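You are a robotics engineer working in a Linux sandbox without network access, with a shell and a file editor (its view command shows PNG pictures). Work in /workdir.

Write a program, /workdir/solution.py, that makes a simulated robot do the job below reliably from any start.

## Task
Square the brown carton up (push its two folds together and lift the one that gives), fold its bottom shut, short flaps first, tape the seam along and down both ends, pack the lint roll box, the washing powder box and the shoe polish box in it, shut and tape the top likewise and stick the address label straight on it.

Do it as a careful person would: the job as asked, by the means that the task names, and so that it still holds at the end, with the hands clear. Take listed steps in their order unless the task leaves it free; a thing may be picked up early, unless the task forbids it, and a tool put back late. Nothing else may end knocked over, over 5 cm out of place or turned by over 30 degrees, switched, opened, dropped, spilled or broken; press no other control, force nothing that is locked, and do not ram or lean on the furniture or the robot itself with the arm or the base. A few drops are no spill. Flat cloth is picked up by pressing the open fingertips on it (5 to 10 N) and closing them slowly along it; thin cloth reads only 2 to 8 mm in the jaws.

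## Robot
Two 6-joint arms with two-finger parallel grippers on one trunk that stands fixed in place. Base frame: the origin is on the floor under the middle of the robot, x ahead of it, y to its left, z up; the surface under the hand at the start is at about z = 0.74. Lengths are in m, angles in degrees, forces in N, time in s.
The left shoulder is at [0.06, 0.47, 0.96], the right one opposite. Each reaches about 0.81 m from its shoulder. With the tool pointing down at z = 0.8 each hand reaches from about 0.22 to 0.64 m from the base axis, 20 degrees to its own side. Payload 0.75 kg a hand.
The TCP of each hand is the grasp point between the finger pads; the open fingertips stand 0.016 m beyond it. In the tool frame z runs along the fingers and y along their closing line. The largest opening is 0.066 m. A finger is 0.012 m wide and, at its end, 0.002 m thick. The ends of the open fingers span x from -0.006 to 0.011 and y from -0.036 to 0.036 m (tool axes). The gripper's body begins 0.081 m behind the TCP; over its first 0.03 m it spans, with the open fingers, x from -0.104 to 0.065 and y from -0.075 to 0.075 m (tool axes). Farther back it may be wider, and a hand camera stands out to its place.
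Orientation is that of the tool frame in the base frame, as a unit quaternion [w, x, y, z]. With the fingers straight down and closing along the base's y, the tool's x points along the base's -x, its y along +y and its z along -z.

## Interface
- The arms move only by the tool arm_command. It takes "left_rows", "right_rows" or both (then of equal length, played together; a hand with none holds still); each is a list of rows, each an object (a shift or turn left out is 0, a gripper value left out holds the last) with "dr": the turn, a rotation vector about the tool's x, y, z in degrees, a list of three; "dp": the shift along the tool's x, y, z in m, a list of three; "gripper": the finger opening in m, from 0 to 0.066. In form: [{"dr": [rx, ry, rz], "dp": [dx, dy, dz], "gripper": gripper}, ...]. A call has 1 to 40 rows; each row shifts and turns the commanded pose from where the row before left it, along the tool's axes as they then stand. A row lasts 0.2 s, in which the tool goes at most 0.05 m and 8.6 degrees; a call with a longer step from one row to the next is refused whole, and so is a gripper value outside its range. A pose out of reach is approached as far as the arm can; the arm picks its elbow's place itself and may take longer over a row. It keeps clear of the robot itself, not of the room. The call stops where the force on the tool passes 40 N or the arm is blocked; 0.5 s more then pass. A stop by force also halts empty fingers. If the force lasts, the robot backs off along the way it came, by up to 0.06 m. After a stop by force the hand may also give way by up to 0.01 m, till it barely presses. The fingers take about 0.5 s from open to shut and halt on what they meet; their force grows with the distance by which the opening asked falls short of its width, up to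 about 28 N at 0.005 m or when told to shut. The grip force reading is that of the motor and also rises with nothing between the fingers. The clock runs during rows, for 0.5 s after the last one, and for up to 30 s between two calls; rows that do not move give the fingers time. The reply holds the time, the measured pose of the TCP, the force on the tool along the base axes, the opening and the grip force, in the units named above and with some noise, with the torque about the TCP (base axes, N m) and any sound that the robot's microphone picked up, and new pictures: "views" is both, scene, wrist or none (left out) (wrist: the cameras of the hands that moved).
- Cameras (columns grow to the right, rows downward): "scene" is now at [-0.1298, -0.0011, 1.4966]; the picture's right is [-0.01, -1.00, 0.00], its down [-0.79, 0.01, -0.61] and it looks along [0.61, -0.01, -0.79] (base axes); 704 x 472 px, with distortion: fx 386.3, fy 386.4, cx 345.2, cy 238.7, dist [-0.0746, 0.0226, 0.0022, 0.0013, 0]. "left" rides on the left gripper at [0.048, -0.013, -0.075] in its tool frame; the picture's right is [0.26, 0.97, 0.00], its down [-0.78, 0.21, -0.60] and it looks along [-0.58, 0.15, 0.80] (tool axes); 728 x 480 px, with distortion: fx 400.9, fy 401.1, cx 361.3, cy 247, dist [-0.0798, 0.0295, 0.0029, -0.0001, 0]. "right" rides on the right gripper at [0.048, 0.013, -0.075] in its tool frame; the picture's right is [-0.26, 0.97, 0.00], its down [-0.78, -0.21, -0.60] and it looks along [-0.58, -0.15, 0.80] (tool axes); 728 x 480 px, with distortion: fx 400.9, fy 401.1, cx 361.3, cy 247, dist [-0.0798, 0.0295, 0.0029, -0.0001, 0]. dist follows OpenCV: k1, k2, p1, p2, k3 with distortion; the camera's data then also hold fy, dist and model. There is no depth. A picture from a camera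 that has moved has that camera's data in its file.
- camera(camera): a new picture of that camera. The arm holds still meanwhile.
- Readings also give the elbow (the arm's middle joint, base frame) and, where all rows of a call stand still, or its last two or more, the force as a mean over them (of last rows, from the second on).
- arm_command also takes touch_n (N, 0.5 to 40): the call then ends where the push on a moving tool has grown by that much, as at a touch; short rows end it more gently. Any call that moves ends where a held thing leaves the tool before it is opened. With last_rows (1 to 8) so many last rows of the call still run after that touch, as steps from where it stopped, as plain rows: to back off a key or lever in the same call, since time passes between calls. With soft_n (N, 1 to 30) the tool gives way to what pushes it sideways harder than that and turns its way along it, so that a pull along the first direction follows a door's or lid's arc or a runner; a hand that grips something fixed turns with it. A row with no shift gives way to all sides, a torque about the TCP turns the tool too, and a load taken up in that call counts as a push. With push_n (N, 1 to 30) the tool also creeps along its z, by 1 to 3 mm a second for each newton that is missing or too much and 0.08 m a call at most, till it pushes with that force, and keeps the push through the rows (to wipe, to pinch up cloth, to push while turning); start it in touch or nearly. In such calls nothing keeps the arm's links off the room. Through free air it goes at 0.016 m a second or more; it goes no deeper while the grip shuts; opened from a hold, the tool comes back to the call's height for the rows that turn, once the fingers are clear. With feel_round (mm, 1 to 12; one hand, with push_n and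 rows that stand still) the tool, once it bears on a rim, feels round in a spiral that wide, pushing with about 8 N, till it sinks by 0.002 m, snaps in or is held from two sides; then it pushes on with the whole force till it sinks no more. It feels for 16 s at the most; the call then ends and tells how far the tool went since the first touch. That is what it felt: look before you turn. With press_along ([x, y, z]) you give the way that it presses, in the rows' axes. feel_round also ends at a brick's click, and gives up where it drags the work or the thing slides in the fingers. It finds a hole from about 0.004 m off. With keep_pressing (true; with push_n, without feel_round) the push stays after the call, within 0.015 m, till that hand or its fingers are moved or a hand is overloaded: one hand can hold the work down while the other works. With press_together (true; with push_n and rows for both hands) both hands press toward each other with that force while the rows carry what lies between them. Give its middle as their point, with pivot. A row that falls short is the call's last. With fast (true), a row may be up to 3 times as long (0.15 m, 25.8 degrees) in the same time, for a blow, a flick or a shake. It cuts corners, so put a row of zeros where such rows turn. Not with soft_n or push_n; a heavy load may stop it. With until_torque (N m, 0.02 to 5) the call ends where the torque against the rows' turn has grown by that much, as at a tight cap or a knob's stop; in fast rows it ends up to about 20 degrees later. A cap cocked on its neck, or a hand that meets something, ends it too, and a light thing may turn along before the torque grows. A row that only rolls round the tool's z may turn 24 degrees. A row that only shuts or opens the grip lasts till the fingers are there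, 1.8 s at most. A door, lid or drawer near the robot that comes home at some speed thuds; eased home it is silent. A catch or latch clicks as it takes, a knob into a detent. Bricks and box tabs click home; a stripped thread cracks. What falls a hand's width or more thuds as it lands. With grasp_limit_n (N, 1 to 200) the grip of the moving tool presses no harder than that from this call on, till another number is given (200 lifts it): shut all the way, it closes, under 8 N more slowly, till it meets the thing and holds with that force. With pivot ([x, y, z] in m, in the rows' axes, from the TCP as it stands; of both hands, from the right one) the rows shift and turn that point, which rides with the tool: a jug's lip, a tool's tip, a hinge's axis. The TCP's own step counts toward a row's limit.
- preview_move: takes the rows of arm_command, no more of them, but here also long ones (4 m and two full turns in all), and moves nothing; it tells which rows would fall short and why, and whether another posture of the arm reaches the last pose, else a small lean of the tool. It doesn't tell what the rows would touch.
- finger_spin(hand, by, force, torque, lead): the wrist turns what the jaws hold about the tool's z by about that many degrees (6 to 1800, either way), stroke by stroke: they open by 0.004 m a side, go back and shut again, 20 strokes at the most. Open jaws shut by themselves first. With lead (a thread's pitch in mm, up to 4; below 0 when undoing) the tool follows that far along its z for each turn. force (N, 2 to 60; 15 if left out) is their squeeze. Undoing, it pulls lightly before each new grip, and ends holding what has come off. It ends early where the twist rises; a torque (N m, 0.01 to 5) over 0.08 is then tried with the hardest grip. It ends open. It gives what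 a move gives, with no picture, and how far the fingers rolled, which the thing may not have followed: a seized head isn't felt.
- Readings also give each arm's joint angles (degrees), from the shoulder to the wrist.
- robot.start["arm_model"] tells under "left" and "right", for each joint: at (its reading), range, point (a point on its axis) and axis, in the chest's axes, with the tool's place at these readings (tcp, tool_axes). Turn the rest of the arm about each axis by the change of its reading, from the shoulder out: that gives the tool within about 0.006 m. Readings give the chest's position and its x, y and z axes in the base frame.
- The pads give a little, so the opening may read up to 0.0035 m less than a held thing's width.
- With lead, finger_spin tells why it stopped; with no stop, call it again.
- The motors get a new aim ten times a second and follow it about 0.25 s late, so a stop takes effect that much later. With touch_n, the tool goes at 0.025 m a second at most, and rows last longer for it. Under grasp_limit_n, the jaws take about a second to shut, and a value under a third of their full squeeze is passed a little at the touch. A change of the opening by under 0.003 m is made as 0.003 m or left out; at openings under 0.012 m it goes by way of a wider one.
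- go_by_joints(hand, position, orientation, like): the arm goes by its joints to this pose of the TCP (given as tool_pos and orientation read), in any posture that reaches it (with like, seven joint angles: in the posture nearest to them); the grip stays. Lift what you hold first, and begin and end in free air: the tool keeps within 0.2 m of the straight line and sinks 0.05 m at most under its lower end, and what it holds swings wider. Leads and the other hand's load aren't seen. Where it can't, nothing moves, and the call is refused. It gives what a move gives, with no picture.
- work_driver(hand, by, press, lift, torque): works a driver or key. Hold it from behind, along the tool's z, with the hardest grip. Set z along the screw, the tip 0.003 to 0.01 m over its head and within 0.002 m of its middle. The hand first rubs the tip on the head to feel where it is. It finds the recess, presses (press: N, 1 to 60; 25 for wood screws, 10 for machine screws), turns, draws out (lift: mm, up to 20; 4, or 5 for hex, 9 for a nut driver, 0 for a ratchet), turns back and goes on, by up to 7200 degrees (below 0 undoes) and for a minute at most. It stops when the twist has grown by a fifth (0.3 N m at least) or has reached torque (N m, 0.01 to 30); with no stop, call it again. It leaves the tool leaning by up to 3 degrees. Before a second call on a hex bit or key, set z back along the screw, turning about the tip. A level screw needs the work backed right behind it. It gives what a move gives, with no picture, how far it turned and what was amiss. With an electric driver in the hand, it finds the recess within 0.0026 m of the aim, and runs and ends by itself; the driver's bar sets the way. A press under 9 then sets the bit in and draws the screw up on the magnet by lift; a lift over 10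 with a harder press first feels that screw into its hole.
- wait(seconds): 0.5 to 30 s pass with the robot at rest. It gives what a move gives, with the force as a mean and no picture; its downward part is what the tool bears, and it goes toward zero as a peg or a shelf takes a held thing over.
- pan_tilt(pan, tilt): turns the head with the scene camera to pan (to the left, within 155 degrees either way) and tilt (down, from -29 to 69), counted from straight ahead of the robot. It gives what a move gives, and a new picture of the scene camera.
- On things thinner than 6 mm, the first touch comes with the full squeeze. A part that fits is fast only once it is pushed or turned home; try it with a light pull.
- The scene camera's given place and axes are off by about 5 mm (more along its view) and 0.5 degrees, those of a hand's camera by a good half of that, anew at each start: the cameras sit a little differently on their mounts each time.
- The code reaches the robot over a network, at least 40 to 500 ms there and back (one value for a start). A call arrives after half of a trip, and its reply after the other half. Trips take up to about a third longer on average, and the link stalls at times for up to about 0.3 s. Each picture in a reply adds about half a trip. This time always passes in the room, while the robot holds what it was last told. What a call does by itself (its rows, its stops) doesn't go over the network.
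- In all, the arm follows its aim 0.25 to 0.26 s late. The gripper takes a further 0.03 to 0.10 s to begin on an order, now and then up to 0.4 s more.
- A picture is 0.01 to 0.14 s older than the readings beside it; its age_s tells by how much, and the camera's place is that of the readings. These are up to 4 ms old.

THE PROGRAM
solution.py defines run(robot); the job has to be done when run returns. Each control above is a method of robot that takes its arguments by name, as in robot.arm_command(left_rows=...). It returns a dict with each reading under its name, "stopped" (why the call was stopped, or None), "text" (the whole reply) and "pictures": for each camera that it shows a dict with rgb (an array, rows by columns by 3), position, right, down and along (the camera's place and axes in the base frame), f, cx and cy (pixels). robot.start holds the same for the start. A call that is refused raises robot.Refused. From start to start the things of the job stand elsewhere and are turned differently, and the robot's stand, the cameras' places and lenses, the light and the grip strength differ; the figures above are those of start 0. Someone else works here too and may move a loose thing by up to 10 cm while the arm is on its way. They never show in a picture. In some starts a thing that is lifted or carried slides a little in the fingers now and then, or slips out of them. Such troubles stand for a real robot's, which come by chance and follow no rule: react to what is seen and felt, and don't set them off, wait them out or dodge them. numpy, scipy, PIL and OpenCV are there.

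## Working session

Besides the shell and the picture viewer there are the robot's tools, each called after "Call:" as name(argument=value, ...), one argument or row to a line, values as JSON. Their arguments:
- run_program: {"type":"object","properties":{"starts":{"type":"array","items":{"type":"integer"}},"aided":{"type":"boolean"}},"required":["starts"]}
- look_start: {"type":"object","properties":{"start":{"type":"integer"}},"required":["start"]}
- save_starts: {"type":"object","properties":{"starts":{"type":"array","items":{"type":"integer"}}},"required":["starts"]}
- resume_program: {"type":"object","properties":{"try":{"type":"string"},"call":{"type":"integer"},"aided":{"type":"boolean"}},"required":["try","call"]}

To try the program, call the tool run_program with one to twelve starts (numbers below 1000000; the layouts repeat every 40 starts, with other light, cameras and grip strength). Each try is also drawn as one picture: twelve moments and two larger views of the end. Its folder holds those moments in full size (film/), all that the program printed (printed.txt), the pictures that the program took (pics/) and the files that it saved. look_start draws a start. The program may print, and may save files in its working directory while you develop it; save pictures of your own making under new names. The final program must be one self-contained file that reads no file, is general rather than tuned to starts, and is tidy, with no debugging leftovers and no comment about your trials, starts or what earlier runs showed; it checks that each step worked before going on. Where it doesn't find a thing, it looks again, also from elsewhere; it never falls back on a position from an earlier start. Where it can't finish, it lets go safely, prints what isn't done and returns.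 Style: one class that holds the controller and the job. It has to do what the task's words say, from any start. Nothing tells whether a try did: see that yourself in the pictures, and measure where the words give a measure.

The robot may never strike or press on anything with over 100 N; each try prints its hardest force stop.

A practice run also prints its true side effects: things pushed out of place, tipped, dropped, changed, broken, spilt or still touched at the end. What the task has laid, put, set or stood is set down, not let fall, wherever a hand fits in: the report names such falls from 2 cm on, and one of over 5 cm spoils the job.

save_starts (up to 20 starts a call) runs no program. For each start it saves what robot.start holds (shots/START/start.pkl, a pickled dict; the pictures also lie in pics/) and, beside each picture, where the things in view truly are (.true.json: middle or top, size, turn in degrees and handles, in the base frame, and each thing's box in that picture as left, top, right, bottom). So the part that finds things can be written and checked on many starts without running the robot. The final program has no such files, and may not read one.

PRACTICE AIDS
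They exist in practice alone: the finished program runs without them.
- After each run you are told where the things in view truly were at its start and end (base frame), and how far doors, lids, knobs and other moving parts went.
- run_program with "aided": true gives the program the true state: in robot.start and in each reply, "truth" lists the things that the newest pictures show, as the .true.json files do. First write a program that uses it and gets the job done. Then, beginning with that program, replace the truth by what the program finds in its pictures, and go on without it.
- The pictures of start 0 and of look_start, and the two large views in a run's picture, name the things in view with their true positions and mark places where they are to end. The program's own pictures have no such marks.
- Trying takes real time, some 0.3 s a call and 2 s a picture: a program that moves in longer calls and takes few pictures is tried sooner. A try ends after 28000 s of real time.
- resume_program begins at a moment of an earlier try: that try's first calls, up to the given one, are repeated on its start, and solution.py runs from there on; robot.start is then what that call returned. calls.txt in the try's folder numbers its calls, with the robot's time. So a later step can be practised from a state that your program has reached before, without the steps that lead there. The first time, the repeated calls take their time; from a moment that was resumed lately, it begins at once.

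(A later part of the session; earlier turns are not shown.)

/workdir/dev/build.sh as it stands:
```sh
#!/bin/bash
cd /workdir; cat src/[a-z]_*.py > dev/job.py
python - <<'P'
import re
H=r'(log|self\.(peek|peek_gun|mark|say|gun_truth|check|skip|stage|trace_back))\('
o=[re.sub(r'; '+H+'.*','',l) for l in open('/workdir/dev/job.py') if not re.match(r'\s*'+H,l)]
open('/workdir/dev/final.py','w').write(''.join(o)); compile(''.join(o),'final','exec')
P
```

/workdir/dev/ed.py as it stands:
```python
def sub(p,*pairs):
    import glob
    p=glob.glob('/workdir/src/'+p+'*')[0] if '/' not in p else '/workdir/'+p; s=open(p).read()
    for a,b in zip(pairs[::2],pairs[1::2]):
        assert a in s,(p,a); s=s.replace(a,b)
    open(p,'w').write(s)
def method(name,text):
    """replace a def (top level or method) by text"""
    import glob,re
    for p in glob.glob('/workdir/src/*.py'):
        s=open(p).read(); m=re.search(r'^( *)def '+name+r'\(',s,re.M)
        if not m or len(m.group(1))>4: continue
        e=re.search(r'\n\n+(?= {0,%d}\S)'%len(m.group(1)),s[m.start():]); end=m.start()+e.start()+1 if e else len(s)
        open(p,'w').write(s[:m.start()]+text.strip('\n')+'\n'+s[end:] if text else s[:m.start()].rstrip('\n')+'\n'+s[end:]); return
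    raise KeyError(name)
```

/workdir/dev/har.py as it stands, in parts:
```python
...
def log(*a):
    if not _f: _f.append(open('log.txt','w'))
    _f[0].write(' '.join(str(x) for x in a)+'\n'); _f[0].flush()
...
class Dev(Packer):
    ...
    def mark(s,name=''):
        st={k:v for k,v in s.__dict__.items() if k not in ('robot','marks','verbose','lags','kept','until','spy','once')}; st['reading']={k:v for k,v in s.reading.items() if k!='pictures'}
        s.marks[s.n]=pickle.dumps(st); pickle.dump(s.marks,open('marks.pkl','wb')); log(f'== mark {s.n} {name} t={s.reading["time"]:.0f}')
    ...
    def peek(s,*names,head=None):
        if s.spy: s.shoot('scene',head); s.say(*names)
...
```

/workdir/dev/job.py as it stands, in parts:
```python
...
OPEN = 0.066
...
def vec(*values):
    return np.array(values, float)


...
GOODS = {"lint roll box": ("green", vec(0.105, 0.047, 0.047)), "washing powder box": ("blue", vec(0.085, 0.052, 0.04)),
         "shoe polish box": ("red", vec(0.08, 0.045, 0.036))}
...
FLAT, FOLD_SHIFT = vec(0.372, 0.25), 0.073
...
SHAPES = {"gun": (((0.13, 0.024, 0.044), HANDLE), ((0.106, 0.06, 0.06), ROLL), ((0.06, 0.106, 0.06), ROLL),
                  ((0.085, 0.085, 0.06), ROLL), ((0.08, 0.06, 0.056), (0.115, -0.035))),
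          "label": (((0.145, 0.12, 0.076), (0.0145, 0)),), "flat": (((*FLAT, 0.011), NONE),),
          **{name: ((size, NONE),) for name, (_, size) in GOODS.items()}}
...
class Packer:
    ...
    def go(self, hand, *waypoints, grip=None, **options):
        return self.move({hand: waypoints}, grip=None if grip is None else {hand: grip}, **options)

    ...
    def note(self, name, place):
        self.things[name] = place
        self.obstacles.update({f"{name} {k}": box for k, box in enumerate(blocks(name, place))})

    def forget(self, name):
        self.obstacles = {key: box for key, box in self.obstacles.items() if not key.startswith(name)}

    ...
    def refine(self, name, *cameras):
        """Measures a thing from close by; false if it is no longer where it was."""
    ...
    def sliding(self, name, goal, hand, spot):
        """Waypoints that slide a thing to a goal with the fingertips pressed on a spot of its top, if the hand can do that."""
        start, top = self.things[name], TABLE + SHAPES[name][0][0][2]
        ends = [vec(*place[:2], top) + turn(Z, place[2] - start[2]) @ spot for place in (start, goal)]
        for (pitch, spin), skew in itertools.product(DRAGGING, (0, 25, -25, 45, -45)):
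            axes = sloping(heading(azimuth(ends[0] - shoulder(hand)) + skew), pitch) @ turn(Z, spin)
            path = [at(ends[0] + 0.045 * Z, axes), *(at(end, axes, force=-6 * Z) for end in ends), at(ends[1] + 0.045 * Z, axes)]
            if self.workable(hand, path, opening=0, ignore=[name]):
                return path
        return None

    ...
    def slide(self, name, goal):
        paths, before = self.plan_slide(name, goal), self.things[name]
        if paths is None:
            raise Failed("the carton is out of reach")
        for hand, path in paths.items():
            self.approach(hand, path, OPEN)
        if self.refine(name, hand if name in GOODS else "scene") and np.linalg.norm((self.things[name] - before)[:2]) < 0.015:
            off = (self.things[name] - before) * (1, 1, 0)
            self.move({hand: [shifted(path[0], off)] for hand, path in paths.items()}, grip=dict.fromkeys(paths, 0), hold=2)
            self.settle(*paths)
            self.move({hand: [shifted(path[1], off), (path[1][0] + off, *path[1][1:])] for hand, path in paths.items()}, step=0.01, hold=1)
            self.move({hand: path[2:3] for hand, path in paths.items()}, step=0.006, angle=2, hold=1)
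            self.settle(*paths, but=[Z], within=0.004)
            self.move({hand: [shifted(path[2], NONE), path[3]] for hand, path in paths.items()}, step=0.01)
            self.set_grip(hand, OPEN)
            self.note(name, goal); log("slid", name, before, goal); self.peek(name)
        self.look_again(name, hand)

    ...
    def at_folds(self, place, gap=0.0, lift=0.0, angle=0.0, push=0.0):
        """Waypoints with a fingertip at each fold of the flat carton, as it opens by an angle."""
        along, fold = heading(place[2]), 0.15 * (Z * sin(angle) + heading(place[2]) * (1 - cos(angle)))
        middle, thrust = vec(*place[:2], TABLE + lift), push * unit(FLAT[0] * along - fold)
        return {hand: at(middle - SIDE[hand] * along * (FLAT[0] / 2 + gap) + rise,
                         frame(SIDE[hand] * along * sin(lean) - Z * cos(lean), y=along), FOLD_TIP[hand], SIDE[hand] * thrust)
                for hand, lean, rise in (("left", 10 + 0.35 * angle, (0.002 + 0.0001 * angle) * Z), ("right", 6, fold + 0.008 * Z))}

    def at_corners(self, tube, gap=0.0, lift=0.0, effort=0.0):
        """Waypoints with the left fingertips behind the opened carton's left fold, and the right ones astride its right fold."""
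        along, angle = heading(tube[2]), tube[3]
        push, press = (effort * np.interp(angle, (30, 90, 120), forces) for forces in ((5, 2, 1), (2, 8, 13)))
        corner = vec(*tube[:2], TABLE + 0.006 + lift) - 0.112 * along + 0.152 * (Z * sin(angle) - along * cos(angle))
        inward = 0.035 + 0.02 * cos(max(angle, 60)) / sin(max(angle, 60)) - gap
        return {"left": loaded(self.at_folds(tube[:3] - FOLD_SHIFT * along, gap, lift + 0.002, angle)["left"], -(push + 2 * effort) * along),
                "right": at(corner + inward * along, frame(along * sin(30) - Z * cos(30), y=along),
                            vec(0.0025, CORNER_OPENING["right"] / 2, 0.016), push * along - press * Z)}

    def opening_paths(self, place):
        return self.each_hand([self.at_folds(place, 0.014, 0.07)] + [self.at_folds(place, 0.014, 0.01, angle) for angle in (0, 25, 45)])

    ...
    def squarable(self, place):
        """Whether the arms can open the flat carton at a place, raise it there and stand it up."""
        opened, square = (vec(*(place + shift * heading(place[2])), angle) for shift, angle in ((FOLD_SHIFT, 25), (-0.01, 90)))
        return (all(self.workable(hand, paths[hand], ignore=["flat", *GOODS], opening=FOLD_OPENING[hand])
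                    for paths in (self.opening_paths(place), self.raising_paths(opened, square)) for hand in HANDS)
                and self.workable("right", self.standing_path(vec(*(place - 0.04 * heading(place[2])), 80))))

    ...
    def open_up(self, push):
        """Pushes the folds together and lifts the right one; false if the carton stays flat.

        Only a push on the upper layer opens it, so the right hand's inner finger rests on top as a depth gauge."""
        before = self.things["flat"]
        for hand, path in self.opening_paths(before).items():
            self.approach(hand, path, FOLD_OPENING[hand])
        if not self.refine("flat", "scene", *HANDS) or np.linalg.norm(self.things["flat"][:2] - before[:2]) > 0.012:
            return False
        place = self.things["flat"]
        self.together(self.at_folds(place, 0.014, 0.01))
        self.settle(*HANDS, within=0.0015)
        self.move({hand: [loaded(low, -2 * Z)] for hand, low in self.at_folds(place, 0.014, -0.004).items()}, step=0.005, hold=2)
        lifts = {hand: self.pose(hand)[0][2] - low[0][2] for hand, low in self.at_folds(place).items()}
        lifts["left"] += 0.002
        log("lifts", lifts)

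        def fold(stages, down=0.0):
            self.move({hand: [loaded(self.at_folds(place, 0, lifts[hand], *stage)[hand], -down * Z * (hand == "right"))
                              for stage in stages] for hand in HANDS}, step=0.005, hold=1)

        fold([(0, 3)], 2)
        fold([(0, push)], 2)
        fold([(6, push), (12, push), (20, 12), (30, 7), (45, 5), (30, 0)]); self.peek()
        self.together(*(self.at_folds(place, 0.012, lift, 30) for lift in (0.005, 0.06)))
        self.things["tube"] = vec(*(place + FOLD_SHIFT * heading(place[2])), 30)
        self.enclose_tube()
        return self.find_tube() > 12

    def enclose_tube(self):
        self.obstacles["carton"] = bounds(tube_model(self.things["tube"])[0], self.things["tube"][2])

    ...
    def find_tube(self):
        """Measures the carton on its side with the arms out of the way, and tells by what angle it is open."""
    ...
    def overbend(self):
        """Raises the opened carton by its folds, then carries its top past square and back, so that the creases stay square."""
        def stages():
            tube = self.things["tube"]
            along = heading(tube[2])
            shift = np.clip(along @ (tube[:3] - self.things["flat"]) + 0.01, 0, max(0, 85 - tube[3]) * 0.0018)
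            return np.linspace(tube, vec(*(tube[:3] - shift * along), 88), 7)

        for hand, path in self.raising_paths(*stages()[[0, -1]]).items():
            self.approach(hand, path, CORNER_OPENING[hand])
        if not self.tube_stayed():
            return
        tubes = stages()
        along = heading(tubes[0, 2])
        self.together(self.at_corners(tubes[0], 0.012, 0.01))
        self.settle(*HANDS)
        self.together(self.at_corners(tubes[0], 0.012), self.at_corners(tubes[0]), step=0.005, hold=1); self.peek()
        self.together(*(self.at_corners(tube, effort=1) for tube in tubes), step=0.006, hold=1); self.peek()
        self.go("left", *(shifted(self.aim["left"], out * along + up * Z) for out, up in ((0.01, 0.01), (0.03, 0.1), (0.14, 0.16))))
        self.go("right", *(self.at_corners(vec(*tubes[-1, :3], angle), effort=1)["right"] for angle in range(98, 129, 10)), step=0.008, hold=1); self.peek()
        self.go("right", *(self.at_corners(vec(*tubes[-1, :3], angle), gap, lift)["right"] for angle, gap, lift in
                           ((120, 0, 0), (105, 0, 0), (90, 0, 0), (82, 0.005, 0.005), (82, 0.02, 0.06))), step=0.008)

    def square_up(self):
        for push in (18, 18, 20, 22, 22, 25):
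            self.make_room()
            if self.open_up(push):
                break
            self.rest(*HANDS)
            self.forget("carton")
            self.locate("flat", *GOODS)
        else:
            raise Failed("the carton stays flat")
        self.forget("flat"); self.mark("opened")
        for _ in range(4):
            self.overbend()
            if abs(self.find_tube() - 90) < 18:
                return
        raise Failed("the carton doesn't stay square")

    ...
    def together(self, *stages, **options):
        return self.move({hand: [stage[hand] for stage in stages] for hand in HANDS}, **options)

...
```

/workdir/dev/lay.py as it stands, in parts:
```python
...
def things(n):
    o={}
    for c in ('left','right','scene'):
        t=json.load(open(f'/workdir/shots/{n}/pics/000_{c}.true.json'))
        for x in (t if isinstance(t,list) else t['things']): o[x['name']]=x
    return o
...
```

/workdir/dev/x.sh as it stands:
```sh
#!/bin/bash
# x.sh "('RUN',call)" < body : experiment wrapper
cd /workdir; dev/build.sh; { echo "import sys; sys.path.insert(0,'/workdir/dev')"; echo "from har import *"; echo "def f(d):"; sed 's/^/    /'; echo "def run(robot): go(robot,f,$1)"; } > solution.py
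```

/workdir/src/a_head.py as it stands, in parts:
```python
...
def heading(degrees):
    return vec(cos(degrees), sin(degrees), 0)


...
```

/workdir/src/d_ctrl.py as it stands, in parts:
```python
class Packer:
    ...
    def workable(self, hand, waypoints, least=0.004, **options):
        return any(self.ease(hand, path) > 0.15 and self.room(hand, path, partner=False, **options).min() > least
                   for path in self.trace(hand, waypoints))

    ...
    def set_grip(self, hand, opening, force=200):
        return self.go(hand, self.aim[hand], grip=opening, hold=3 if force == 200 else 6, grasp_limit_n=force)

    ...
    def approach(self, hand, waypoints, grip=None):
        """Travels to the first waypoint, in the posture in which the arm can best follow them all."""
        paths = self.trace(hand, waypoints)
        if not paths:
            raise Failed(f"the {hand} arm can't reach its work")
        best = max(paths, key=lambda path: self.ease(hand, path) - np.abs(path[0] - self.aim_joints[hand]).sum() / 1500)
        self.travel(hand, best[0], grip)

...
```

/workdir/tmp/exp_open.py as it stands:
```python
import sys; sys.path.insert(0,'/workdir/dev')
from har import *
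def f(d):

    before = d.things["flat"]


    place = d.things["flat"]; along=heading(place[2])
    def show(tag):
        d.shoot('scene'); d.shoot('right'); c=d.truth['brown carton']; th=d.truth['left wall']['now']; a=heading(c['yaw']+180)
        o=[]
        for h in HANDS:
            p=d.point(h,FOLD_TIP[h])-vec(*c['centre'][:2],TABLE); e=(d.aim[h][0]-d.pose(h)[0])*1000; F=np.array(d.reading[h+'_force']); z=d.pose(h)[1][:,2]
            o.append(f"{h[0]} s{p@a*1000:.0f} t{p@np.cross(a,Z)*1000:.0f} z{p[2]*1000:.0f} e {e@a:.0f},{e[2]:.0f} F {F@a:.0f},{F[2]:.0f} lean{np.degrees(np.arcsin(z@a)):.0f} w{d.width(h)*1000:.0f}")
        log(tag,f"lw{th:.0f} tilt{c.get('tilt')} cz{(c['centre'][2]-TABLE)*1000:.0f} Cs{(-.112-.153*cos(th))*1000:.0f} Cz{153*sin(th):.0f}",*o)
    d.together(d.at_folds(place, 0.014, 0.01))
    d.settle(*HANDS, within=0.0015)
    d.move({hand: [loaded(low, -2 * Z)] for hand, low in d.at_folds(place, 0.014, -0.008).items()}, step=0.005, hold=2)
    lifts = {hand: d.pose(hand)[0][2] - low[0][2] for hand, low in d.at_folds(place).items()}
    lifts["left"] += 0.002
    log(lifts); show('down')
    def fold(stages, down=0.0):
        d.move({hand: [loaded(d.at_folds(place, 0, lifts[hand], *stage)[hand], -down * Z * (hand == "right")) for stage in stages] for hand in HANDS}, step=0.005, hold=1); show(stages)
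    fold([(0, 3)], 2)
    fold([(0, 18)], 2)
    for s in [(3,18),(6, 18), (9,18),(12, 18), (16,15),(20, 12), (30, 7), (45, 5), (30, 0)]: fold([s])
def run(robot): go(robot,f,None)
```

```bash
cd /workdir; cat > tmp/e1.py <<'E'
import sys; sys.path.insert(0,'/workdir/dev')
from ed import *
sub('g_','self.at_folds(place, 0.014, -0.004)','self.at_folds(place, 0.014, -0.008)','''        lifts["left"] += 0.002
''','','(30, 7), (45, 5), (30, 0)]); self.peek()','(30, 7), (45, 5), (60, 5), (75, 4)]); self.peek()\n        fold([(60, 2), (45, 0), (35, 0)])','self.at_folds(place, 0.012, lift, 30)','self.at_folds(place, 0.012, lift, 35)','for angle in (0, 25, 45)]','for angle in (0, 25, 50, 75)]')
sub('f_','''            self.approach(hand, path, OPEN)
        if self.refine(name, hand if''','''            self.approach(hand, path, OPEN * (name in GOODS))
        if self.refine(name, hand if''','''            self.set_grip(hand, OPEN)
            self.note(name, goal); log("slid"''','''            self.set_grip(hand, OPEN * (name in GOODS))
            self.note(name, goal); log("slid"''','''            if self.workable(hand, path, opening=0, ignore=[name]):''','''            if min(ends[0][0], ends[1][0]) > 0.22 and self.workable(hand, path, opening=0, ignore=[name]):''',
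'TABLE + SHAPES[name][0][0][2]\n','TABLE + (GOODS[name][1][2] if name in GOODS else 0.006)\n')
E
python tmp/e1.py; dev/build.sh; sed -e 's/, 18)/, 12)/g; s/,18)/,12)/g; s/(16,15),//; s/(45, 5), (30, 0)/(45,5),(60,5),(75,4),(60,2),(45,0),(35,0)/; s/lifts\["left"\] += 0.002/pass/' tmp/exp_open.py | grep -v "^def run" > solution.py; cat >> solution.py <<'E'
    d.together(*(d.at_folds(place, 0.012, lift, 35) for lift in (0.005, 0.06)))
    d.things["tube"] = vec(*(place + FOLD_SHIFT * heading(place[2])), 30)
    d.enclose_tube()
    if d.find_tube()>12:
        d.forget('flat'); d.mark('opened'); d.verbose=1
        d.overbend(); d.verbose=0; d.find_tube()
def run(robot): go(robot,f,None)
E
```

```text
(no output)
```

Call:
resume_program(
  try="154_start42",
  call=207,
  aided=true,
)

```text
start 42: the program ran to its end; ended at 357 s after 34 calls; force stops 0; side effects: post carton back is still touched; post carton left is still touched; picture: runs/156_start42/film.png
truly, at the start (base frame, m): brown carton middle [0.333, -0.04, 0.742], turned -79.0 degrees; lint roll box middle [0.531, 0.092, 0.763], turned -105.0 degrees; brown carton inside top [0.289, -0.048, 0.818], turned -79.0 degrees; washing powder box middle [0.551, -0.062, 0.76], turned -91.0 degrees; shoe polish box middle [0.542, -0.24, 0.758], turned -143.0 degrees; address label middle [0.355, 0.229, 0.815], turned -69.0 degrees; label feeder middle [0.38, 0.238, 0.777], turned -69.0 degrees; brown carton left wall middle [0.326, -0.006, 0.748], turned to 2.0 degrees (shut 90.0, open 0.0); brown carton left top flap middle [0.41, 0.01, 0.748], turned to 0.0 degrees (shut 90.0, open 0.0); brown carton left bottom flap middle [0.243, -0.021, 0.748], turned to 0.0 degrees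 (shut 90.0, open 0.0); brown carton front top flap middle [0.42, -0.023, 0.742], turned to 0.0 degrees (shut 90.0, open 0.0); brown carton back wall middle [0.361, -0.187, 0.751], turned to 178.0 degrees (shut 90.0, open 0.0); brown carton back bottom flap middle [0.273, -0.204, 0.751], turned to 0.0 degrees (shut 90.0, open 0.0); brown carton front bottom flap middle [0.245, -0.057, 0.742], turned to 0.0 degrees (shut 90.0, open 0.0); brown carton back top flap middle [0.448, -0.171, 0.751], turned to 0.0 degrees (shut 90.0, open 0.0); red tape gun middle [0.438, -0.385, 0.769], turned -5.0 degrees
truly, at the end (base frame, m): brown carton middle [0.359, -0.04, 0.747], turned -57.0 degrees; lint roll box middle [0.531, 0.092, 0.763], turned -105.0 degrees; washing powder box middle [0.637, -0.131, 0.76], turned -66.0 degrees; shoe polish box middle [0.597, -0.271, 0.758], turned 145.0 degrees; address label middle [0.355, 0.229, 0.815], turned -69.0 degrees; brown carton left wall middle [0.32, 0.021, 0.819], turned to 62.0 degrees (shut 90.0, open 0.0); brown carton right wall middle [0.44, -0.167, 0.807], turned to 62.0 degrees (shut 90.0, open 0.0); brown carton back wall middle [0.4, -0.105, 0.88], turned to 118.0 degrees (shut 90.0, open 0.0); brown carton left bottom flap middle [0.248, -0.024, 0.819], turned to 0.0 degrees (shut 90.0, open 0.0); brown carton left top flap middle [0.391, 0.067, 0.819], turned to 0.0 degrees (shut 90.0, open 0.0); brown carton right bottom flap middle [0.368, -0.212, 0.807], turned to 0.0 degrees (shut 90.0, open 0.0); brown carton right top flap middle [0.511, -0.121, 0.807], turned to 0.0 degrees (shut 90.0, open 0.0); brown carton back bottom flap middle [0.326, -0.153, 0.88], turned to 0.0 degrees (shut 90.0, open 0.0);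 brown carton back top flap middle [0.475, -0.057, 0.88], turned to 0.0 degrees (shut 90.0, open 0.0); brown carton front bottom flap middle [0.284, -0.088, 0.747], turned to 0.0 degrees (shut 90.0, open 0.0); brown carton front top flap middle [0.434, 0.007, 0.747], turned to 0.0 degrees (shut 90.0, open 0.0)
truly, parts that move: brown carton left wall turns from 90 (shut) to 0 (open) degrees: 2 at the start, 2 to 62 on the way, 62 at the end; brown carton left top flap turns from 90 (shut) to 0 (open) degrees: 0 at the start, 0 to 0 on the way, 0 at the end; brown carton left bottom flap turns from 90 (shut) to 0 (open) degrees: 0 at the start, 0 to 0 on the way, 0 at the end; brown carton front top flap turns from 90 (shut) to 0 (open) degrees: 0 at the start, 0 to 0 on the way, 0 at the end; brown carton back wall turns from 90 (shut) to 0 (open) degrees: 178 at the start, 118 to 178 on the way, 118 at the end; brown carton back bottom flap turns from 90 (shut) to 0 (open) degrees: 0 at the start, 0 to 0 on the way, 0 at the end; brown carton front bottom flap turns from 90 (shut) to 0 (open) degrees: 0 at the start, 0 to 0 on the way, 0 at the end; brown carton back top flap turns from 90 (shut) to 0 (open) degrees: 0 at the start, 0 to 0 on the way, 0 at the end
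```

```bash
cd /workdir; tail -45 runs/156*/log.txt | sed -E 's/ q\[[^]]*\]//g' | cut -c1-200
```

```text
resumed /workdir/runs/154_start42/log.txt 207
{'left': np.float64(-0.0022524445521556746), 'right': np.float64(-0.007018835710160265)}
down lw2 tilt2 cz4 Cs-265 Cz5 l s127 t-10 z-0 e 0,-6 F 10,18 lean-10 w0 r s-272 t-8 z1 e -1,-1 F 0,9 lean6 w32
[(0, 3)] lw2 tilt2 cz4 Cs-265 Cz5 l s112 t-12 z2 e -1,-2 F 11,3 lean-10 w0 r s-269 t-8 z1 e 9,-0 F -5,6 lean6 w31
[(0, 12)] lw2 tilt2 cz4 Cs-265 Cz5 l s112 t-12 z2 e 3,-2 F 18,4 lean-10 w0 r s-257 t-6 z1 e -1,-1 F -12,6 lean6 w35
[(3, 12)] lw3 tilt1 cz3 Cs-265 Cz7 l s112 t-12 z0 e 4,-0 F 9,5 lean-12 w0 r s-256 t-6 z5 e 0,4 F -14,-4 lean6 w36
[(6, 12)] lw6 tilt1 cz3 Cs-264 Cz15 l s112 t-11 z0 e 4,0 F 7,0 lean-13 w0 r s-256 t-6 z13 e 1,4 F -14,-4 lean6 w35
[(9, 12)] lw8 tilt1 cz3 Cs-264 Cz21 l s111 t-11 z0 e 4,1 F 4,-3 lean-14 w0 r s-256 t-7 z19 e 1,5 F -12,-4 lean7 w35
[(12, 12)] lw11 tilt1 cz3 Cs-262 Cz29 l s111 t-11 z0 e 4,1 F 3,-4 lean-15 w0 r s-255 t-7 z27 e 2,5 F -12,-3 lean6 w35
[(20, 12)] lw20 tilt2 cz3 Cs-256 Cz52 l s111 t-11 z0 e 4,1 F 5,-6 lean-17 w0 r s-249 t-7 z49 e 2,3 F -12,-1 lean7 w35
[(30, 7)] lw31 tilt2 cz3 Cs-244 Cz78 l s111 t-12 z1 e 2,2 F -1,-6 lean-21 w0 r s-239 t-7 z74 e 0,2 F -6,-2 lean6 w34
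[(45, 5)] lw45 tilt2 cz4 Cs-220 Cz108 l s111 t-12 z2 e -1,2 F -2,-6 lean-26 w0 r s-217 t-6 z104 e -0,3 F -5,-3 lean6 w34
[(60, 5)] lw62 tilt3 cz5 Cs-184 Cz135 l s111 t-11 z3 e -0,2 F -2,-6 lean-30 w0 r s-185 t-8 z130 e -2,0 F -5,-1 lean6 w34
                                                                                                              ~~~~^^^^^
  File "solution.py", line 23, in fold
    d.move({hand: [loaded(d.at_folds(place, 0, lifts[hand], *stage)[hand], -down * Z * (hand == "right")) for stage in stages] for hand in HANDS}, step=0.005, hold=1); show(stages)
    ~~~~~~^^^^^^^^^^^^^^^^^^^^^^^^^^^^^^^^^^^^^^^^^^^^^^^^^^^^^^^^^^^^^^^^^^^^^^^^^^^^^^^^^^^^^^^^^^^^^^^^^^^^^^^^^^^^^^^^^^^^^^^^^^^^^^^^^^^^^^^^^^^^^^^^^^^^^^^^^^^^
  File "/workdir/dev/job.py", line 886, in move
    raise Failed(f"the {hand} arm can't follow its path")
job.Failed: the left arm can't follow its path
```

```bash
cd /workdir; cat > tmp/e1.py <<'E'
import sys; sys.path.insert(0,'/workdir/dev')
from ed import *
sub('g_','("left", 10 + 0.35 * angle, (0.002 + 0.0001 * angle) * Z)','("left", max(10, angle - 50), (0.003 + 0.0001 * angle) * Z)','(18, 18, 20, 22, 22, 25)','(14, 14, 16, 16, 18, 20)','lift + 0.002, angle)["left"]','lift, angle)["left"]','(60, 5), (75, 4)','(60, 5), (72, 4)','(0, 25, 50, 75)','(0, 25, 50, 72)')
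E
python tmp/e1.py; dev/x.sh None <<'E'
if d.open_up(14):
    d.forget('flat'); d.mark('opened'); d.verbose=1
    d.overbend(); d.verbose=0; d.find_tube()
E
```

```text
(no output)
```

Call:
resume_program(
  try="154_start42",
  call=207,
  aided=true,
)

```text
start 42: the program ran to its end; ended at 411 s after 43 calls; force stops 0; side effects: none; picture: runs/157_start42/film.png
truly, at the start (base frame, m): brown carton middle [0.333, -0.04, 0.742], turned -79.0 degrees; lint roll box middle [0.531, 0.092, 0.763], turned -105.0 degrees; brown carton inside top [0.289, -0.048, 0.818], turned -79.0 degrees; washing powder box middle [0.551, -0.062, 0.76], turned -91.0 degrees; shoe polish box middle [0.542, -0.24, 0.758], turned -143.0 degrees; address label middle [0.355, 0.229, 0.815], turned -69.0 degrees; label feeder middle [0.38, 0.238, 0.777], turned -69.0 degrees; brown carton left wall middle [0.326, -0.006, 0.748], turned to 2.0 degrees (shut 90.0, open 0.0); brown carton left top flap middle [0.41, 0.01, 0.748], turned to 0.0 degrees (shut 90.0, open 0.0); brown carton left bottom flap middle [0.243, -0.021, 0.748], turned to 0.0 degrees (shut 90.0, open 0.0); brown carton front top flap middle [0.42, -0.023, 0.742], turned to 0.0 degrees (shut 90.0, open 0.0); brown carton back wall middle [0.361, -0.187, 0.751], turned to 178.0 degrees (shut 90.0, open 0.0); brown carton back bottom flap middle [0.273, -0.204, 0.751], turned to 0.0 degrees (shut 90.0, open 0.0); brown carton front bottom flap middle [0.245, -0.057, 0.742], turned to 0.0 degrees (shut 90.0, open 0.0); brown carton back top flap middle [0.448, -0.171, 0.751], turned to 0.0 degrees (shut 90.0, open 0.0); red tape gun middle [0.438, -0.385, 0.769], turned -5.0 degrees
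truly, at the end (base frame, m): brown carton middle [0.325, 0.014, 0.742], turned -59.0 degrees; lint roll box middle [0.531, 0.092, 0.763], turned -105.0 degrees; brown carton inside top [0.287, -0.009, 0.818], turned -59.0 degrees; washing powder box middle [0.637, -0.131, 0.76], turned -66.0 degrees; shoe polish box middle [0.597, -0.271, 0.758], turned 145.0 degrees; address label middle [0.355, 0.229, 0.815], turned -69.0 degrees; twin castor middle [0.455, 0.482, 0.784], turned -90.0 degrees; twin castor middle [0.455, 0.559, 0.784], turned -90.0 degrees; twin castor middle [0.535, 0.482, 0.784], turned -90.0 degrees; twin castor middle [0.535, 0.558, 0.784], turned -90.0 degrees; red tape gun middle [0.438, -0.385, 0.769], turned -5.0 degrees; castor block middle [0.495, 0.53, 0.753], turned -90.0 degrees; label feeder middle [0.38, 0.238, 0.777], turned -69.0 degrees
truly, parts that move: brown carton left wall turns from 90 (shut) to 0 (open) degrees: 2 at the start, 2 to 81.6 on the way, 27.3 at the end; brown carton left top flap turns from 90 (shut) to 0 (open) degrees: 0 at the start, 0 to 3 on the way, 1.5 at the end; brown carton left bottom flap turns from 90 (shut) to 0 (open) degrees: 0 at the start, 0 to 1 on the way, 1 at the end; brown carton front top flap turns from 90 (shut) to 0 (open) degrees: 0 at the start, 0 to 0.2 on the way, 0.1 at the end; brown carton back wall turns from 90 (shut) to 0 (open) degrees: 178 at the start, 98.4 to 178 on the way, 152.7 at the end; brown carton back bottom flap turns from 90 (shut) to 0 (open) degrees: 0 at the start, 0 to 0 on the way, 0 at the end; brown carton front bottom flap turns from 90 (shut) to 0 (open) degrees: 0 at the start, 0 to 0 on the way, 0 at the end; brown carton back top flap turns from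 90 (shut) to 0 (open) degrees: 0 at the start, 0 to 0 on the way, 0 at the end
```

```bash
cd /workdir; tail -45 runs/157*/log.txt | sed -E 's/ q\[[^]]*\]//g' | cut -c1-160
```

```text
resumed /workdir/runs/154_start42/log.txt 207
refine flat [  0.393  -0.108 122.654] [0. 0. 0.] 0.23645030264856293
lifts {'left': np.float64(-0.003380100670385522), 'right': np.float64(-0.007261600911624533)}
#222 T carton:[0.362, -0.041, 0.742] y-58 t0 lw=72
found tube [  0.361  -0.043 122.017  21.755] 0.29419270546214427
#229 T carton:[0.362, -0.041, 0.742] y-58 t0 lw=72
== mark 229 opened t=370
#230 l [0.294 0.065 0.799] e[ 48 452 278] F[-3  4  2] w0.000
#232 r [ 0.341 -0.521  1.078] e[ 2  1 -1] F[ 2 -1  0] w0.040
#233 r [ 0.487 -0.24   0.845] e[-150 -275  234] F[-6 -1  1] w0.040
tube [  0.361  -0.042 122.034  21.777] 0.27485620955671025
#235 T carton:[0.362, -0.041, 0.742] y-58 t0 lw=24
#236 l [0.293 0.065 0.759] e[ 1  0 -1] F[1 0 2] w0.000 r [ 0.485 -0.24   0.807] e[ 1 -3 -1] F[0 1 3] w0.040
#237 r [ 0.486 -0.243  0.804] e[1 0 1] F[-6 -2  1] w0.040
#238 l [0.299 0.055 0.749] e[ 1  0 -1] F[-3  4  2] w0.000 r [ 0.48  -0.234  0.794] e[0 2 2] F[6 1 0] w0.040
#239 T carton:[0.361, -0.04, 0.742] y-58 t0 lw=22
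#240 l [ 0.342 -0.019  0.763] e[ 2  4 -9] F[-2  3  2] w0.000 r [ 0.463 -0.209  0.884] e[-6 12  7] F[10  0  2] w0.046
#241 T carton:[0.407, -0.112, 0.742] y-57 t0 lw=82
#242 l [0.269 0.103 0.913] e[0 1 1] F[ 1 -5 -2] w0.000
#243 r [ 0.42  -0.145  0.845] e[-6 18 13] F[ 1 -8 10] w0.042
#244 T carton:[0.324, 0.015, 0.742] y-59 t0 lT=3 lw=47
#245 r [ 0.476 -0.225  0.946] e[-1  0  3] F[ 1  1 -4] w0.040
found tube [  0.326   0.016 121.05   21.472] 0.2807007840176399
#250 T carton:[0.325, 0.014, 0.742] y-59 t0 lT=3 lw=47
```

```bash
cd /workdir; cat > tmp/e1.py <<'E'
import sys; sys.path.insert(0,'/workdir/dev')
from ed import *
sub('g_','np.interp(angle, (30, 90, 120), forces) for forces in ((5, 2, 1), (2, 8, 13))','np.interp(angle, (30, 75, 92, 128), forces) for forces in ((5, 5, 5, 0), (2, 4, 19, 13))',
'-(push + 2 * effort) * along','-(push + effort) * along',
'''0, max(0, 85 - tube[3]) * 0.0018)
            return np.linspace(tube, vec(*(tube[:3] - shift * along), 88), 7)''','''0, max(0, 75 - tube[3]) * 0.004)
            return np.r_[np.linspace(tube, (*(tube[:3] - shift * along), 75), 6), [(*(tube[:3] - shift * along), 92)]]''',
'range(98, 129, 10)','range(101, 129, 9)','(-0.01, 90))','(-0.01, 92))','(FOLD_SHIFT, 25)','(FOLD_SHIFT, 22)','heading(place[2])), 30)','heading(place[2])), 22)')
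E
python tmp/e1.py; dev/x.sh None <<'E'
d.verbose=1
d.overbend(); d.verbose=0; d.find_tube()
E
```

```text
(no output)
```

Call:
resume_program(
  try="157_start42",
  call=229,
  aided=true,
)

```text
start 42: the program ran to its end; ended at 417 s after 25 calls; force stops 0; side effects: none; picture: runs/158_start42/film.png
truly, at the start (base frame, m): brown carton middle [0.333, -0.04, 0.742], turned -79.0 degrees; lint roll box middle [0.531, 0.092, 0.763], turned -105.0 degrees; brown carton inside top [0.289, -0.048, 0.818], turned -79.0 degrees; washing powder box middle [0.551, -0.062, 0.76], turned -91.0 degrees; shoe polish box middle [0.542, -0.24, 0.758], turned -143.0 degrees; address label middle [0.355, 0.229, 0.815], turned -69.0 degrees; label feeder middle [0.38, 0.238, 0.777], turned -69.0 degrees; brown carton left wall middle [0.326, -0.006, 0.748], turned to 2.0 degrees (shut 90.0, open 0.0); brown carton left top flap middle [0.41, 0.01, 0.748], turned to 0.0 degrees (shut 90.0, open 0.0); brown carton left bottom flap middle [0.243, -0.021, 0.748], turned to 0.0 degrees (shut 90.0, open 0.0); brown carton front top flap middle [0.42, -0.023, 0.742], turned to 0.0 degrees (shut 90.0, open 0.0); brown carton back wall middle [0.361, -0.187, 0.751], turned to 178.0 degrees (shut 90.0, open 0.0); brown carton back bottom flap middle [0.273, -0.204, 0.751], turned to 0.0 degrees (shut 90.0, open 0.0); brown carton front bottom flap middle [0.245, -0.057, 0.742], turned to 0.0 degrees (shut 90.0, open 0.0); brown carton back top flap middle [0.448, -0.171, 0.751], turned to 0.0 degrees (shut 90.0, open 0.0); red tape gun middle [0.438, -0.385, 0.769], turned -5.0 degrees
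truly, at the end (base frame, m): brown carton middle [0.408, -0.112, 0.742], turned -57.0 degrees; lint roll box middle [0.531, 0.092, 0.763], turned -105.0 degrees; washing powder box middle [0.637, -0.131, 0.76], turned -66.0 degrees; shoe polish box middle [0.597, -0.271, 0.758], turned 145.0 degrees; address label middle [0.355, 0.229, 0.815], turned -69.0 degrees; twin castor middle [0.455, 0.482, 0.784], turned -90.0 degrees; twin castor middle [0.455, 0.559, 0.784], turned -90.0 degrees; twin castor middle [0.535, 0.482, 0.784], turned -90.0 degrees; twin castor middle [0.535, 0.558, 0.784], turned -90.0 degrees; red tape gun middle [0.438, -0.385, 0.769], turned -5.0 degrees; castor block middle [0.495, 0.53, 0.753], turned -90.0 degrees; brown carton right bottom flap middle [0.407, -0.268, 0.816], turned to 0.0 degrees (shut 90.0, open 0.0); brown carton back bottom flap middle [0.353, -0.192, 0.891], turned to 0.0 degrees (shut 90.0, open 0.0); label feeder middle [0.38, 0.238, 0.777], turned -69.0 degrees; brown carton back wall middle [0.428, -0.144, 0.891], turned to 104.6 degrees (shut 90.0, open 0.0)
truly, parts that move: brown carton left wall turns from 90 (shut) to 0 (open) degrees: 2 at the start, 2 to 133.4 on the way, 75.4 at the end; brown carton left top flap turns from 90 (shut) to 0 (open) degrees: 0 at the start, 0 to 0 on the way, 0 at the end; brown carton left bottom flap turns from 90 (shut) to 0 (open) degrees: 0 at the start, 0 to 0 on the way, 0 at the end; brown carton front top flap turns from 90 (shut) to 0 (open) degrees: 0 at the start, 0 to 0.2 on the way, 0.2 at the end; brown carton back wall turns from 90 (shut) to 0 (open) degrees: 178 at the start, 46.6 to 178 on the way, 104.6 at the end; brown carton back bottom flap turns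 from 90 (shut) to 0 (open) degrees: 0 at the start, 0 to 0 on the way, 0 at the end; brown carton front bottom flap turns from 90 (shut) to 0 (open) degrees: 0 at the start, 0 to 0.1 on the way, 0.1 at the end; brown carton back top flap turns from 90 (shut) to 0 (open) degrees: 0 at the start, 0 to 0 on the way, 0 at the end
```

```bash
cd /workdir; tail -12 runs/158*/log.txt | sed -E 's/ q\[[^]]*\]//g' | cut -c1-160; cat src/j_pack.py
```

```text
#238 l [0.292 0.067 0.757] e[ 1 -2  1] F[-3  4  0] w0.000 r [ 0.487 -0.244  0.803] e[0 1 1] F[-2  0 -2] w0.040
#239 l [0.294 0.066 0.758] e[0 0 0] F[-2  4  2] w0.000
#240 l [0.303 0.054 0.749] e[-3  1 -2] F[-4  5  2] w0.000 r [ 0.482 -0.233  0.795] e[-1  0  0] F[3 1 0] w0.040
#241 T carton:[0.362, -0.042, 0.742] y-58 t0 lw=22
#242 l [ 0.347 -0.016  0.752] e[-4  2  1] F[-1  0  1] w0.000 r [ 0.458 -0.197  0.885] e[-5  9  6] F[11 -2 12] w0.045
#243 T carton:[0.409, -0.115, 0.742] y-58 t0 lw=89
#244 l [0.279 0.093 0.924] e[-10  12 -11] F[ 2 -5 -1] w0.000
#245 r [ 0.409 -0.13   0.845] e[ 4  3 14] F[-1  1  4] w0.041
#246 T carton:[0.409, -0.119, 0.742] y-58 t0 lw=133
#247 r [ 0.477 -0.225  0.947] e[-1  0  2] F[ 1  0 -4] w0.041
found tube [  0.404  -0.115 122.112  76.895] 0.3200232839643365
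#254 T carton:[0.408, -0.112, 0.742] y-57 t0 lw=75

    # Turning the carton over

    def at_ends(self, place, height, force=0.0, gap=0.0, roll=None):
        """Waypoints that hold the carton by its end walls. Given a roll, the right fingers are open to turn it."""
        centre, along = vec(*place[:2], TABLE + height), heading(place[2])
        if roll is None:
            left, right = slanting(-along, 50), slanting(along, -25)
        else:
            left, right = slanting(-along, 8, 78), turn(along, 25 - roll) @ frame(along - 0.14 * cos(roll) * Z, x=Z)
        return {hand: at(centre - SIDE[hand] * along * (LONG + gap), axes, TIP, SIDE[hand] * along * force)
                for hand, axes in zip(HANDS, (left, right))}

    def turning(self, start, goal):
        """The stages in which the hands take the carton off its top flaps and set it on its bottom."""
        low, high = 0.072, 2 * WALL + FLAP - 0.072
        return ([self.at_ends(start, high + lift, force, gap, 0)
                 for lift, force, gap in ((0.04, 0, 0.025), (0, 0, 0.012), (0, 0, 0), (0, SQUEEZE, 0), (0.025, SQUEEZE, 0))]
                + [self.at_ends(goal, 0.02 + SHORT * sin(roll) + max(high * cos(roll), -low * cos(roll)), SQUEEZE, 0, roll)
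                   for roll in (15, 35, 60, 120, 150, 180)]
                + [self.at_ends(goal, low + lift, force, gap, 180)
                   for lift, force, gap in ((0, SQUEEZE, 0), (0, 0, 0), (0, 0, 0.015), (0.05, 0, 0.03))])

    def turning_place(self):
        fixed = self.blocks_of("gun", "label")

        def merit(place):
            hands = np.concatenate([placed(hand_spheres(OPEN), stage[hand]) for stage in self.turning(place, place) for hand in HANDS])
            room = min(clearance(fixed, [on_table(place, (2 * LONG, 0.24, 0.1))]), *(gap_to(hands, box) for box in fixed))
            return min(room, 0.022) - np.linalg.norm((place - PACKING) * (0.06, 0.06, 0.0003))

        for place in sorted((PACKING + (0, y, yaw) for y in np.linspace(-0.09, 0.06, 11) for yaw in range(-12, 19, 6)), key=merit)[::-1]:
            if all(self.trace(hand, path) for stages in (self.turning(place, place), self.lifting(place))
                   for hand, path in self.each_hand(stages).items()):
                return place
        raise Failed("there is no room to turn the carton over")

    def packing_place(self):
        def merit(place):
            room = clearance(self.blocks_of("gun", "label"), [on_table(place, (2 * LONG, 2 * SHORT, 0.1))])
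            return min(room, 0.015) - np.linalg.norm((place - PACKING) * (0.1, 0.25, 0.0003))

        return max((PACKING + (x, y, yaw) for x in (0, -0.015, -0.03) for y in np.linspace(0, -0.05, 6) for yaw in (0, 8, 15)), key=merit)

    def each_hand(self, stages):
        return {hand: [stage[hand] for stage in stages] for hand in HANDS}

    def lifting(self, goal):
        """The stages in which the hands carry the shut carton between them to a goal."""
        half = (0.06, 0, 0.03), (0.02, 0, 0.012), (0.02, 0, 0), (0.02, SQUEEZE, 0), (0.032, SQUEEZE, 0)
        return [self.at_ends(place, self.height - TABLE + lift, force, gap) for place, order in ((self.carton, half), (goal, half[::-1]))
                for lift, force, gap in order]

    def lift_across(self, goal):
        self.get_ready(lambda: self.each_hand(self.lifting(goal)), 0)
        stages = self.lifting(goal)
        self.together(*stages[:2])
        self.settle(*HANDS, within=0.004)
        self.together(*stages[2:6], step=0.008, angle=4); self.peek()
        self.together(*stages[6:], step=0.008); self.peek()
        self.carton[:3] = goal
        self.enclose()

    def fetch_boxes(self, place):
        """Takes away the boxes that would hinder turning the carton at a place, or be hard to reach while it is packed."""
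        zones = [on_table(self.packing_place(), (0.24, 0.225, 0.18), (0, -0.028)), on_table(place, (0.24, 0.27, 0.01)),
                 on_table(place, (0.21, 0.17, 0.01), (-0.215, -0.01))]
        for name in GOODS:
            if name in self.boxes_in(zones) or self.things[name][1] > -0.08:
                for _ in range(5):
                    if not self.move_box(name, *itertools.product((zones, []), (PACKING_LEANS, LEANS))):
                        break
        self.clear(zones)

    def turn_over(self):
        goal = self.turning_place()
        self.fetch_boxes(goal); self.mark("fetched")
        self.lift_across(goal); self.mark("across")
        self.get_ready(lambda: self.each_hand(self.turning(self.carton, goal)), 0, OPEN)
        stages = self.turning(self.carton, goal)
        self.together(*stages[:2])
        self.settle(*HANDS)
        self.together(*stages[2:5], step=0.006); self.peek()
        self.together(*stages[5:8], step=0.01, angle=5); self.peek()
        self.together(*stages[8:11], step=0.01, angle=5); self.peek()
        self.together(*stages[11:], step=0.006); self.peek()
        self.stand(goal, 90)
        self.find_carton()
        self.centre_carton(0.01)

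    def centre_carton(self, within=0.018):
        """Brings the open carton to the place for packing if it has strayed from there."""
        if np.any(np.abs(self.carton[:3] - self.packing_place()) > vec(1.2, 1, 500) * within):
            self.carry_carton(self.packing_place())
            self.let_go("right", 0.05)
            self.find_carton()

    def bend_left_flap(self, start, angle):
        """Bends the far long flap out of the hand's way or back up, while the left hand holds the carton."""
        def plan():
            axes = sloping(heading(self.carton[2] - 5), 60 if angle < start else 42)
            hold = at(self.on_flap(RIGHT, 0, 0.03, 0.02), sloping(heading(self.carton[2] + 180), 78), NONE)
            path = []
            for share, via in zip(np.linspace(0.3, 1, 6), np.linspace(start, angle, 6)):
                force = share * self.on_flap(LEFT, via, 0, clear=1) - share * self.on_flap(LEFT, via, 0)
                path.append(at(self.on_flap(LEFT, via, 0.058, 0.01, -0.003), axes, TIP, 8 * force) if angle < start else
                            at(self.on_flap(LEFT, via, FLAP, -0.01, 0.006), axes, NONE, -2.3 * force))
            first = shifted(path[0], 0.015 * np.sign(start - angle) * self.rim()[2])
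            last = shifted(path[-2], 0.015 * np.sign(start - angle) * self.rim()[2] + 0.07 * Z)
            return {"left": [shifted(hold, 0.09 * Z), hold, *(loaded(hold, -waypoint[2][:3] * (1, 1, 0) - 4 * Z) for waypoint in path), hold],
                    "right": [shifted(first, 0.05 * Z), first, *path, last]}

        paths = self.get_ready(plan, 0.045, 0)
        self.pinch("left", paths["left"][:2])
        self.go("right", *paths["right"][:2])
        self.settle("right")
        self.move({hand: path[2:-1] for hand, path in paths.items()}, step=0.006, hold=1); self.peek()
        if angle > start:
            self.settle("right", within=0.003, rounds=2); self.peek()
        self.move({hand: path[-1:] for hand, path in paths.items()}, step=0.008); self.peek()
        self.let_go("left", 0.045, 0.09 * Z)
        self.carton[4 + LEFT] = -46 if angle < start else -8
        self.enclose()
        self.find_carton()

    # Packing. The boxes go in crosswise, side by side from the near end on, which leaves the far flap room to swing.

    def stowing(self, name, grip, stages):
        """Waypoints that hold a box at places along the carton, lifted over its floor and tilted toward its near end."""
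        middle, along, right = self.rim()
        yaw, path = self.carton[2] + 90 * np.sign(grip[1][0, 0]), []
        for slot, lift, tilt in stages:
            centre = vec(*(middle + along * slot - right * min(0.017, 0.066 - GOODS[name][1][0] / 2))[:2], TABLE + FLOOR + lift)
            place, axes, _ = self.holding((*centre[:2], yaw), grip, FLOOR + lift)
            edge, swing = centre - np.sign(tilt) * along * GOODS[name][1][1] / 2, turn(-right, tilt)
            path.append(at(edge + swing @ (place - edge), swing @ axes, NONE))
        return path

    def way_in(self, name, hand, grip):
        """The waypoints from over the carton to the first free slot (five of them) and out again."""
        slot = min(0.045, self.filled - 0.012 - GOODS[name][1][1] / 2)
        entry = min(slot - 0.018, 0.02)
        first, last = np.interp((entry, slot), *TILTS)
        return self.stowing(name, grip, [
            (0, 0.19, 16 * SIDE[hand]), (entry, 0.08, first), (entry, 0.02, first), (slot, 0.005, last), (slot, -0.003, last),
            (slot - 0.04 * sin(last), 0.04, last), (0, 0.08, 0), (0, 0.18, 16 * SIDE[hand])])

    def packed_at(self, name, view):
        """Where along the carton a box lies in it, if it does."""
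        (colour, size), walls = GOODS[name], carton_model(self.height, self.lower)(self.carton)[0]
        for guess in candidates(view, colour, TABLE + FLOOR + 0.7 * size[2], size + 0.006, self.carton[2] + np.arange(0, 180, 15)):
            place = fit([view], box_model(size + FLOOR * Z), guess, (0.006, 0.006, 6), colour, walls)[0]; log("packed", guess, place)
            s, t, _ = (place - self.carton[:3]) @ turn(Z, self.carton[2])
            if abs(s) < LONG and abs(t) < SHORT:
                return s
        return None

    def lower_in(self, name, hand, grip):
        """Sets the held box down in the first free slot, farther back if it comes to rest on its neighbour; gives the way out."""
        for _ in range(3):
            path = self.way_in(name, hand, grip)
            if not self.go(hand, path[1], step=0.012):
                break
            self.settle(hand)
            self.go(hand, *path[2:4], step=0.008, angle=3)
            self.go(hand, loaded(path[4], -3.5 * Z), step=0.003, hold=1); self.peek(name); log("above", self.pose(hand)[0] - path[4][0])
            if self.pose(hand)[0][2] < path[4][0][2] + 0.012:
                break
            self.filled -= 0.012
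        self.let_go(hand, GOODS[name][1][1] + 0.01, NONE)
        return path[5:]

    def pack_box(self, name, hand, grip):
        if self.take_box(name, hand, grip, [self.holding(self.things[name], grip, lift) for lift in (0.06, 0)]):
            self.shift(hand, 0.06 * Z); self.mark("held")
            path = self.get_ready(lambda: {hand: self.way_in(name, hand, grip)}, None)[hand]
            if self.width(hand) > 0.03:
                self.go(hand, path[0], step=0.012)
                slot = self.come_out(name, {hand: self.lower_in(name, hand, grip)})
                if slot is not None:
                    del self.things[name]
                    return self.close_ranks(name, slot)
            self.let_go(hand, away=NONE)
        self.look_again(name, hand)

    def come_out(self, name, paths):
        """Takes the first hand out of the carton, and tells where it saw the box lie in there."""
        self.move({hand: path[:-1] for hand, path in paths.items()}, step=0.008, angle=4)
        view = self.look(next(iter(paths))); self.say(name)
        self.move({hand: path[-1:] for hand, path in paths.items()})
        self.find_carton()
        return self.packed_at(name, view)

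    def advance(self, name):
        """Packs a box, or brings it to where it can be taken better; false if neither can be done yet."""
        for hand, grip in self.box_grips(name, self.things[name], PACKING_LEANS):
            if self.trace(hand, self.way_in(name, hand, grip)):
                self.pack_box(name, hand, grip)
                return True
        return self.move_box(name, ([], PACKING_LEANS), ([], LEANS))

    def pack(self):
        for _ in range(18):
            waiting = [name for name in GOODS if name in self.things]
            if not waiting:
                return
            if not any(map(self.advance, waiting)):
                break
            self.mark("pack")
        raise Failed("the boxes can't be packed")

    def close_ranks(self, name, slot):
        """Pushes a box toward the near end, with two fingertips so that it stays square, while the left hand backs the carton."""
        def plan():
            middle, along, right = self.rim()
            point, stages = vec(*(middle - right * 0.015)[:2], TABLE + 0.026), []
            first, last = max(slot - width / 2 - 0.026, -0.085), self.filled - width - 0.009
            for s, z, force in ((-0.02, 0.18, 0), (first, 0.07, 0), (first, 0, 0), (last, 0, 3), (last - 0.02, 0.01, 0),
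                                (-0.03, 0.08, 0), (-0.02, 0.18, 0)):
                tilt = np.interp(s, (-0.085, -0.03, 0, 0.06), (-22, 0, 12, 27))
                axes = turn(-right, tilt) @ frame(-Z - 0.05 * right, x=-along)
                stages.append({"right": at(point + along * (s - z * sin(tilt)) + z * Z, axes, force=force * along),
                               "left": self.at_ends(self.carton, 0.072 + z / 4, force, z / 6, 180)["left"]})
            return dict(reversed(self.each_hand(stages).items()))

        width = GOODS[name][1][1]
        for _ in range(3):
            self.centre_carton()
            paths = self.get_ready(plan, 0.045, 0)
            self.move({hand: path[:2] for hand, path in paths.items()})
            self.settle(*HANDS)
            self.move({hand: path[2:4] for hand, path in paths.items()}, step=0.008, angle=3, hold=1); self.peek(*GOODS)
            slot = self.come_out(name, {hand: path[4:] for hand, path in paths.items()})
            if slot is None:
                raise Failed(f"the {name} doesn't lie flat in the carton")
            if slot + width / 2 > self.filled - 0.007:
                break
        self.filled = min(self.filled - width, slot - width / 2 + 0.002); log("filled", self.filled, slot)
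```

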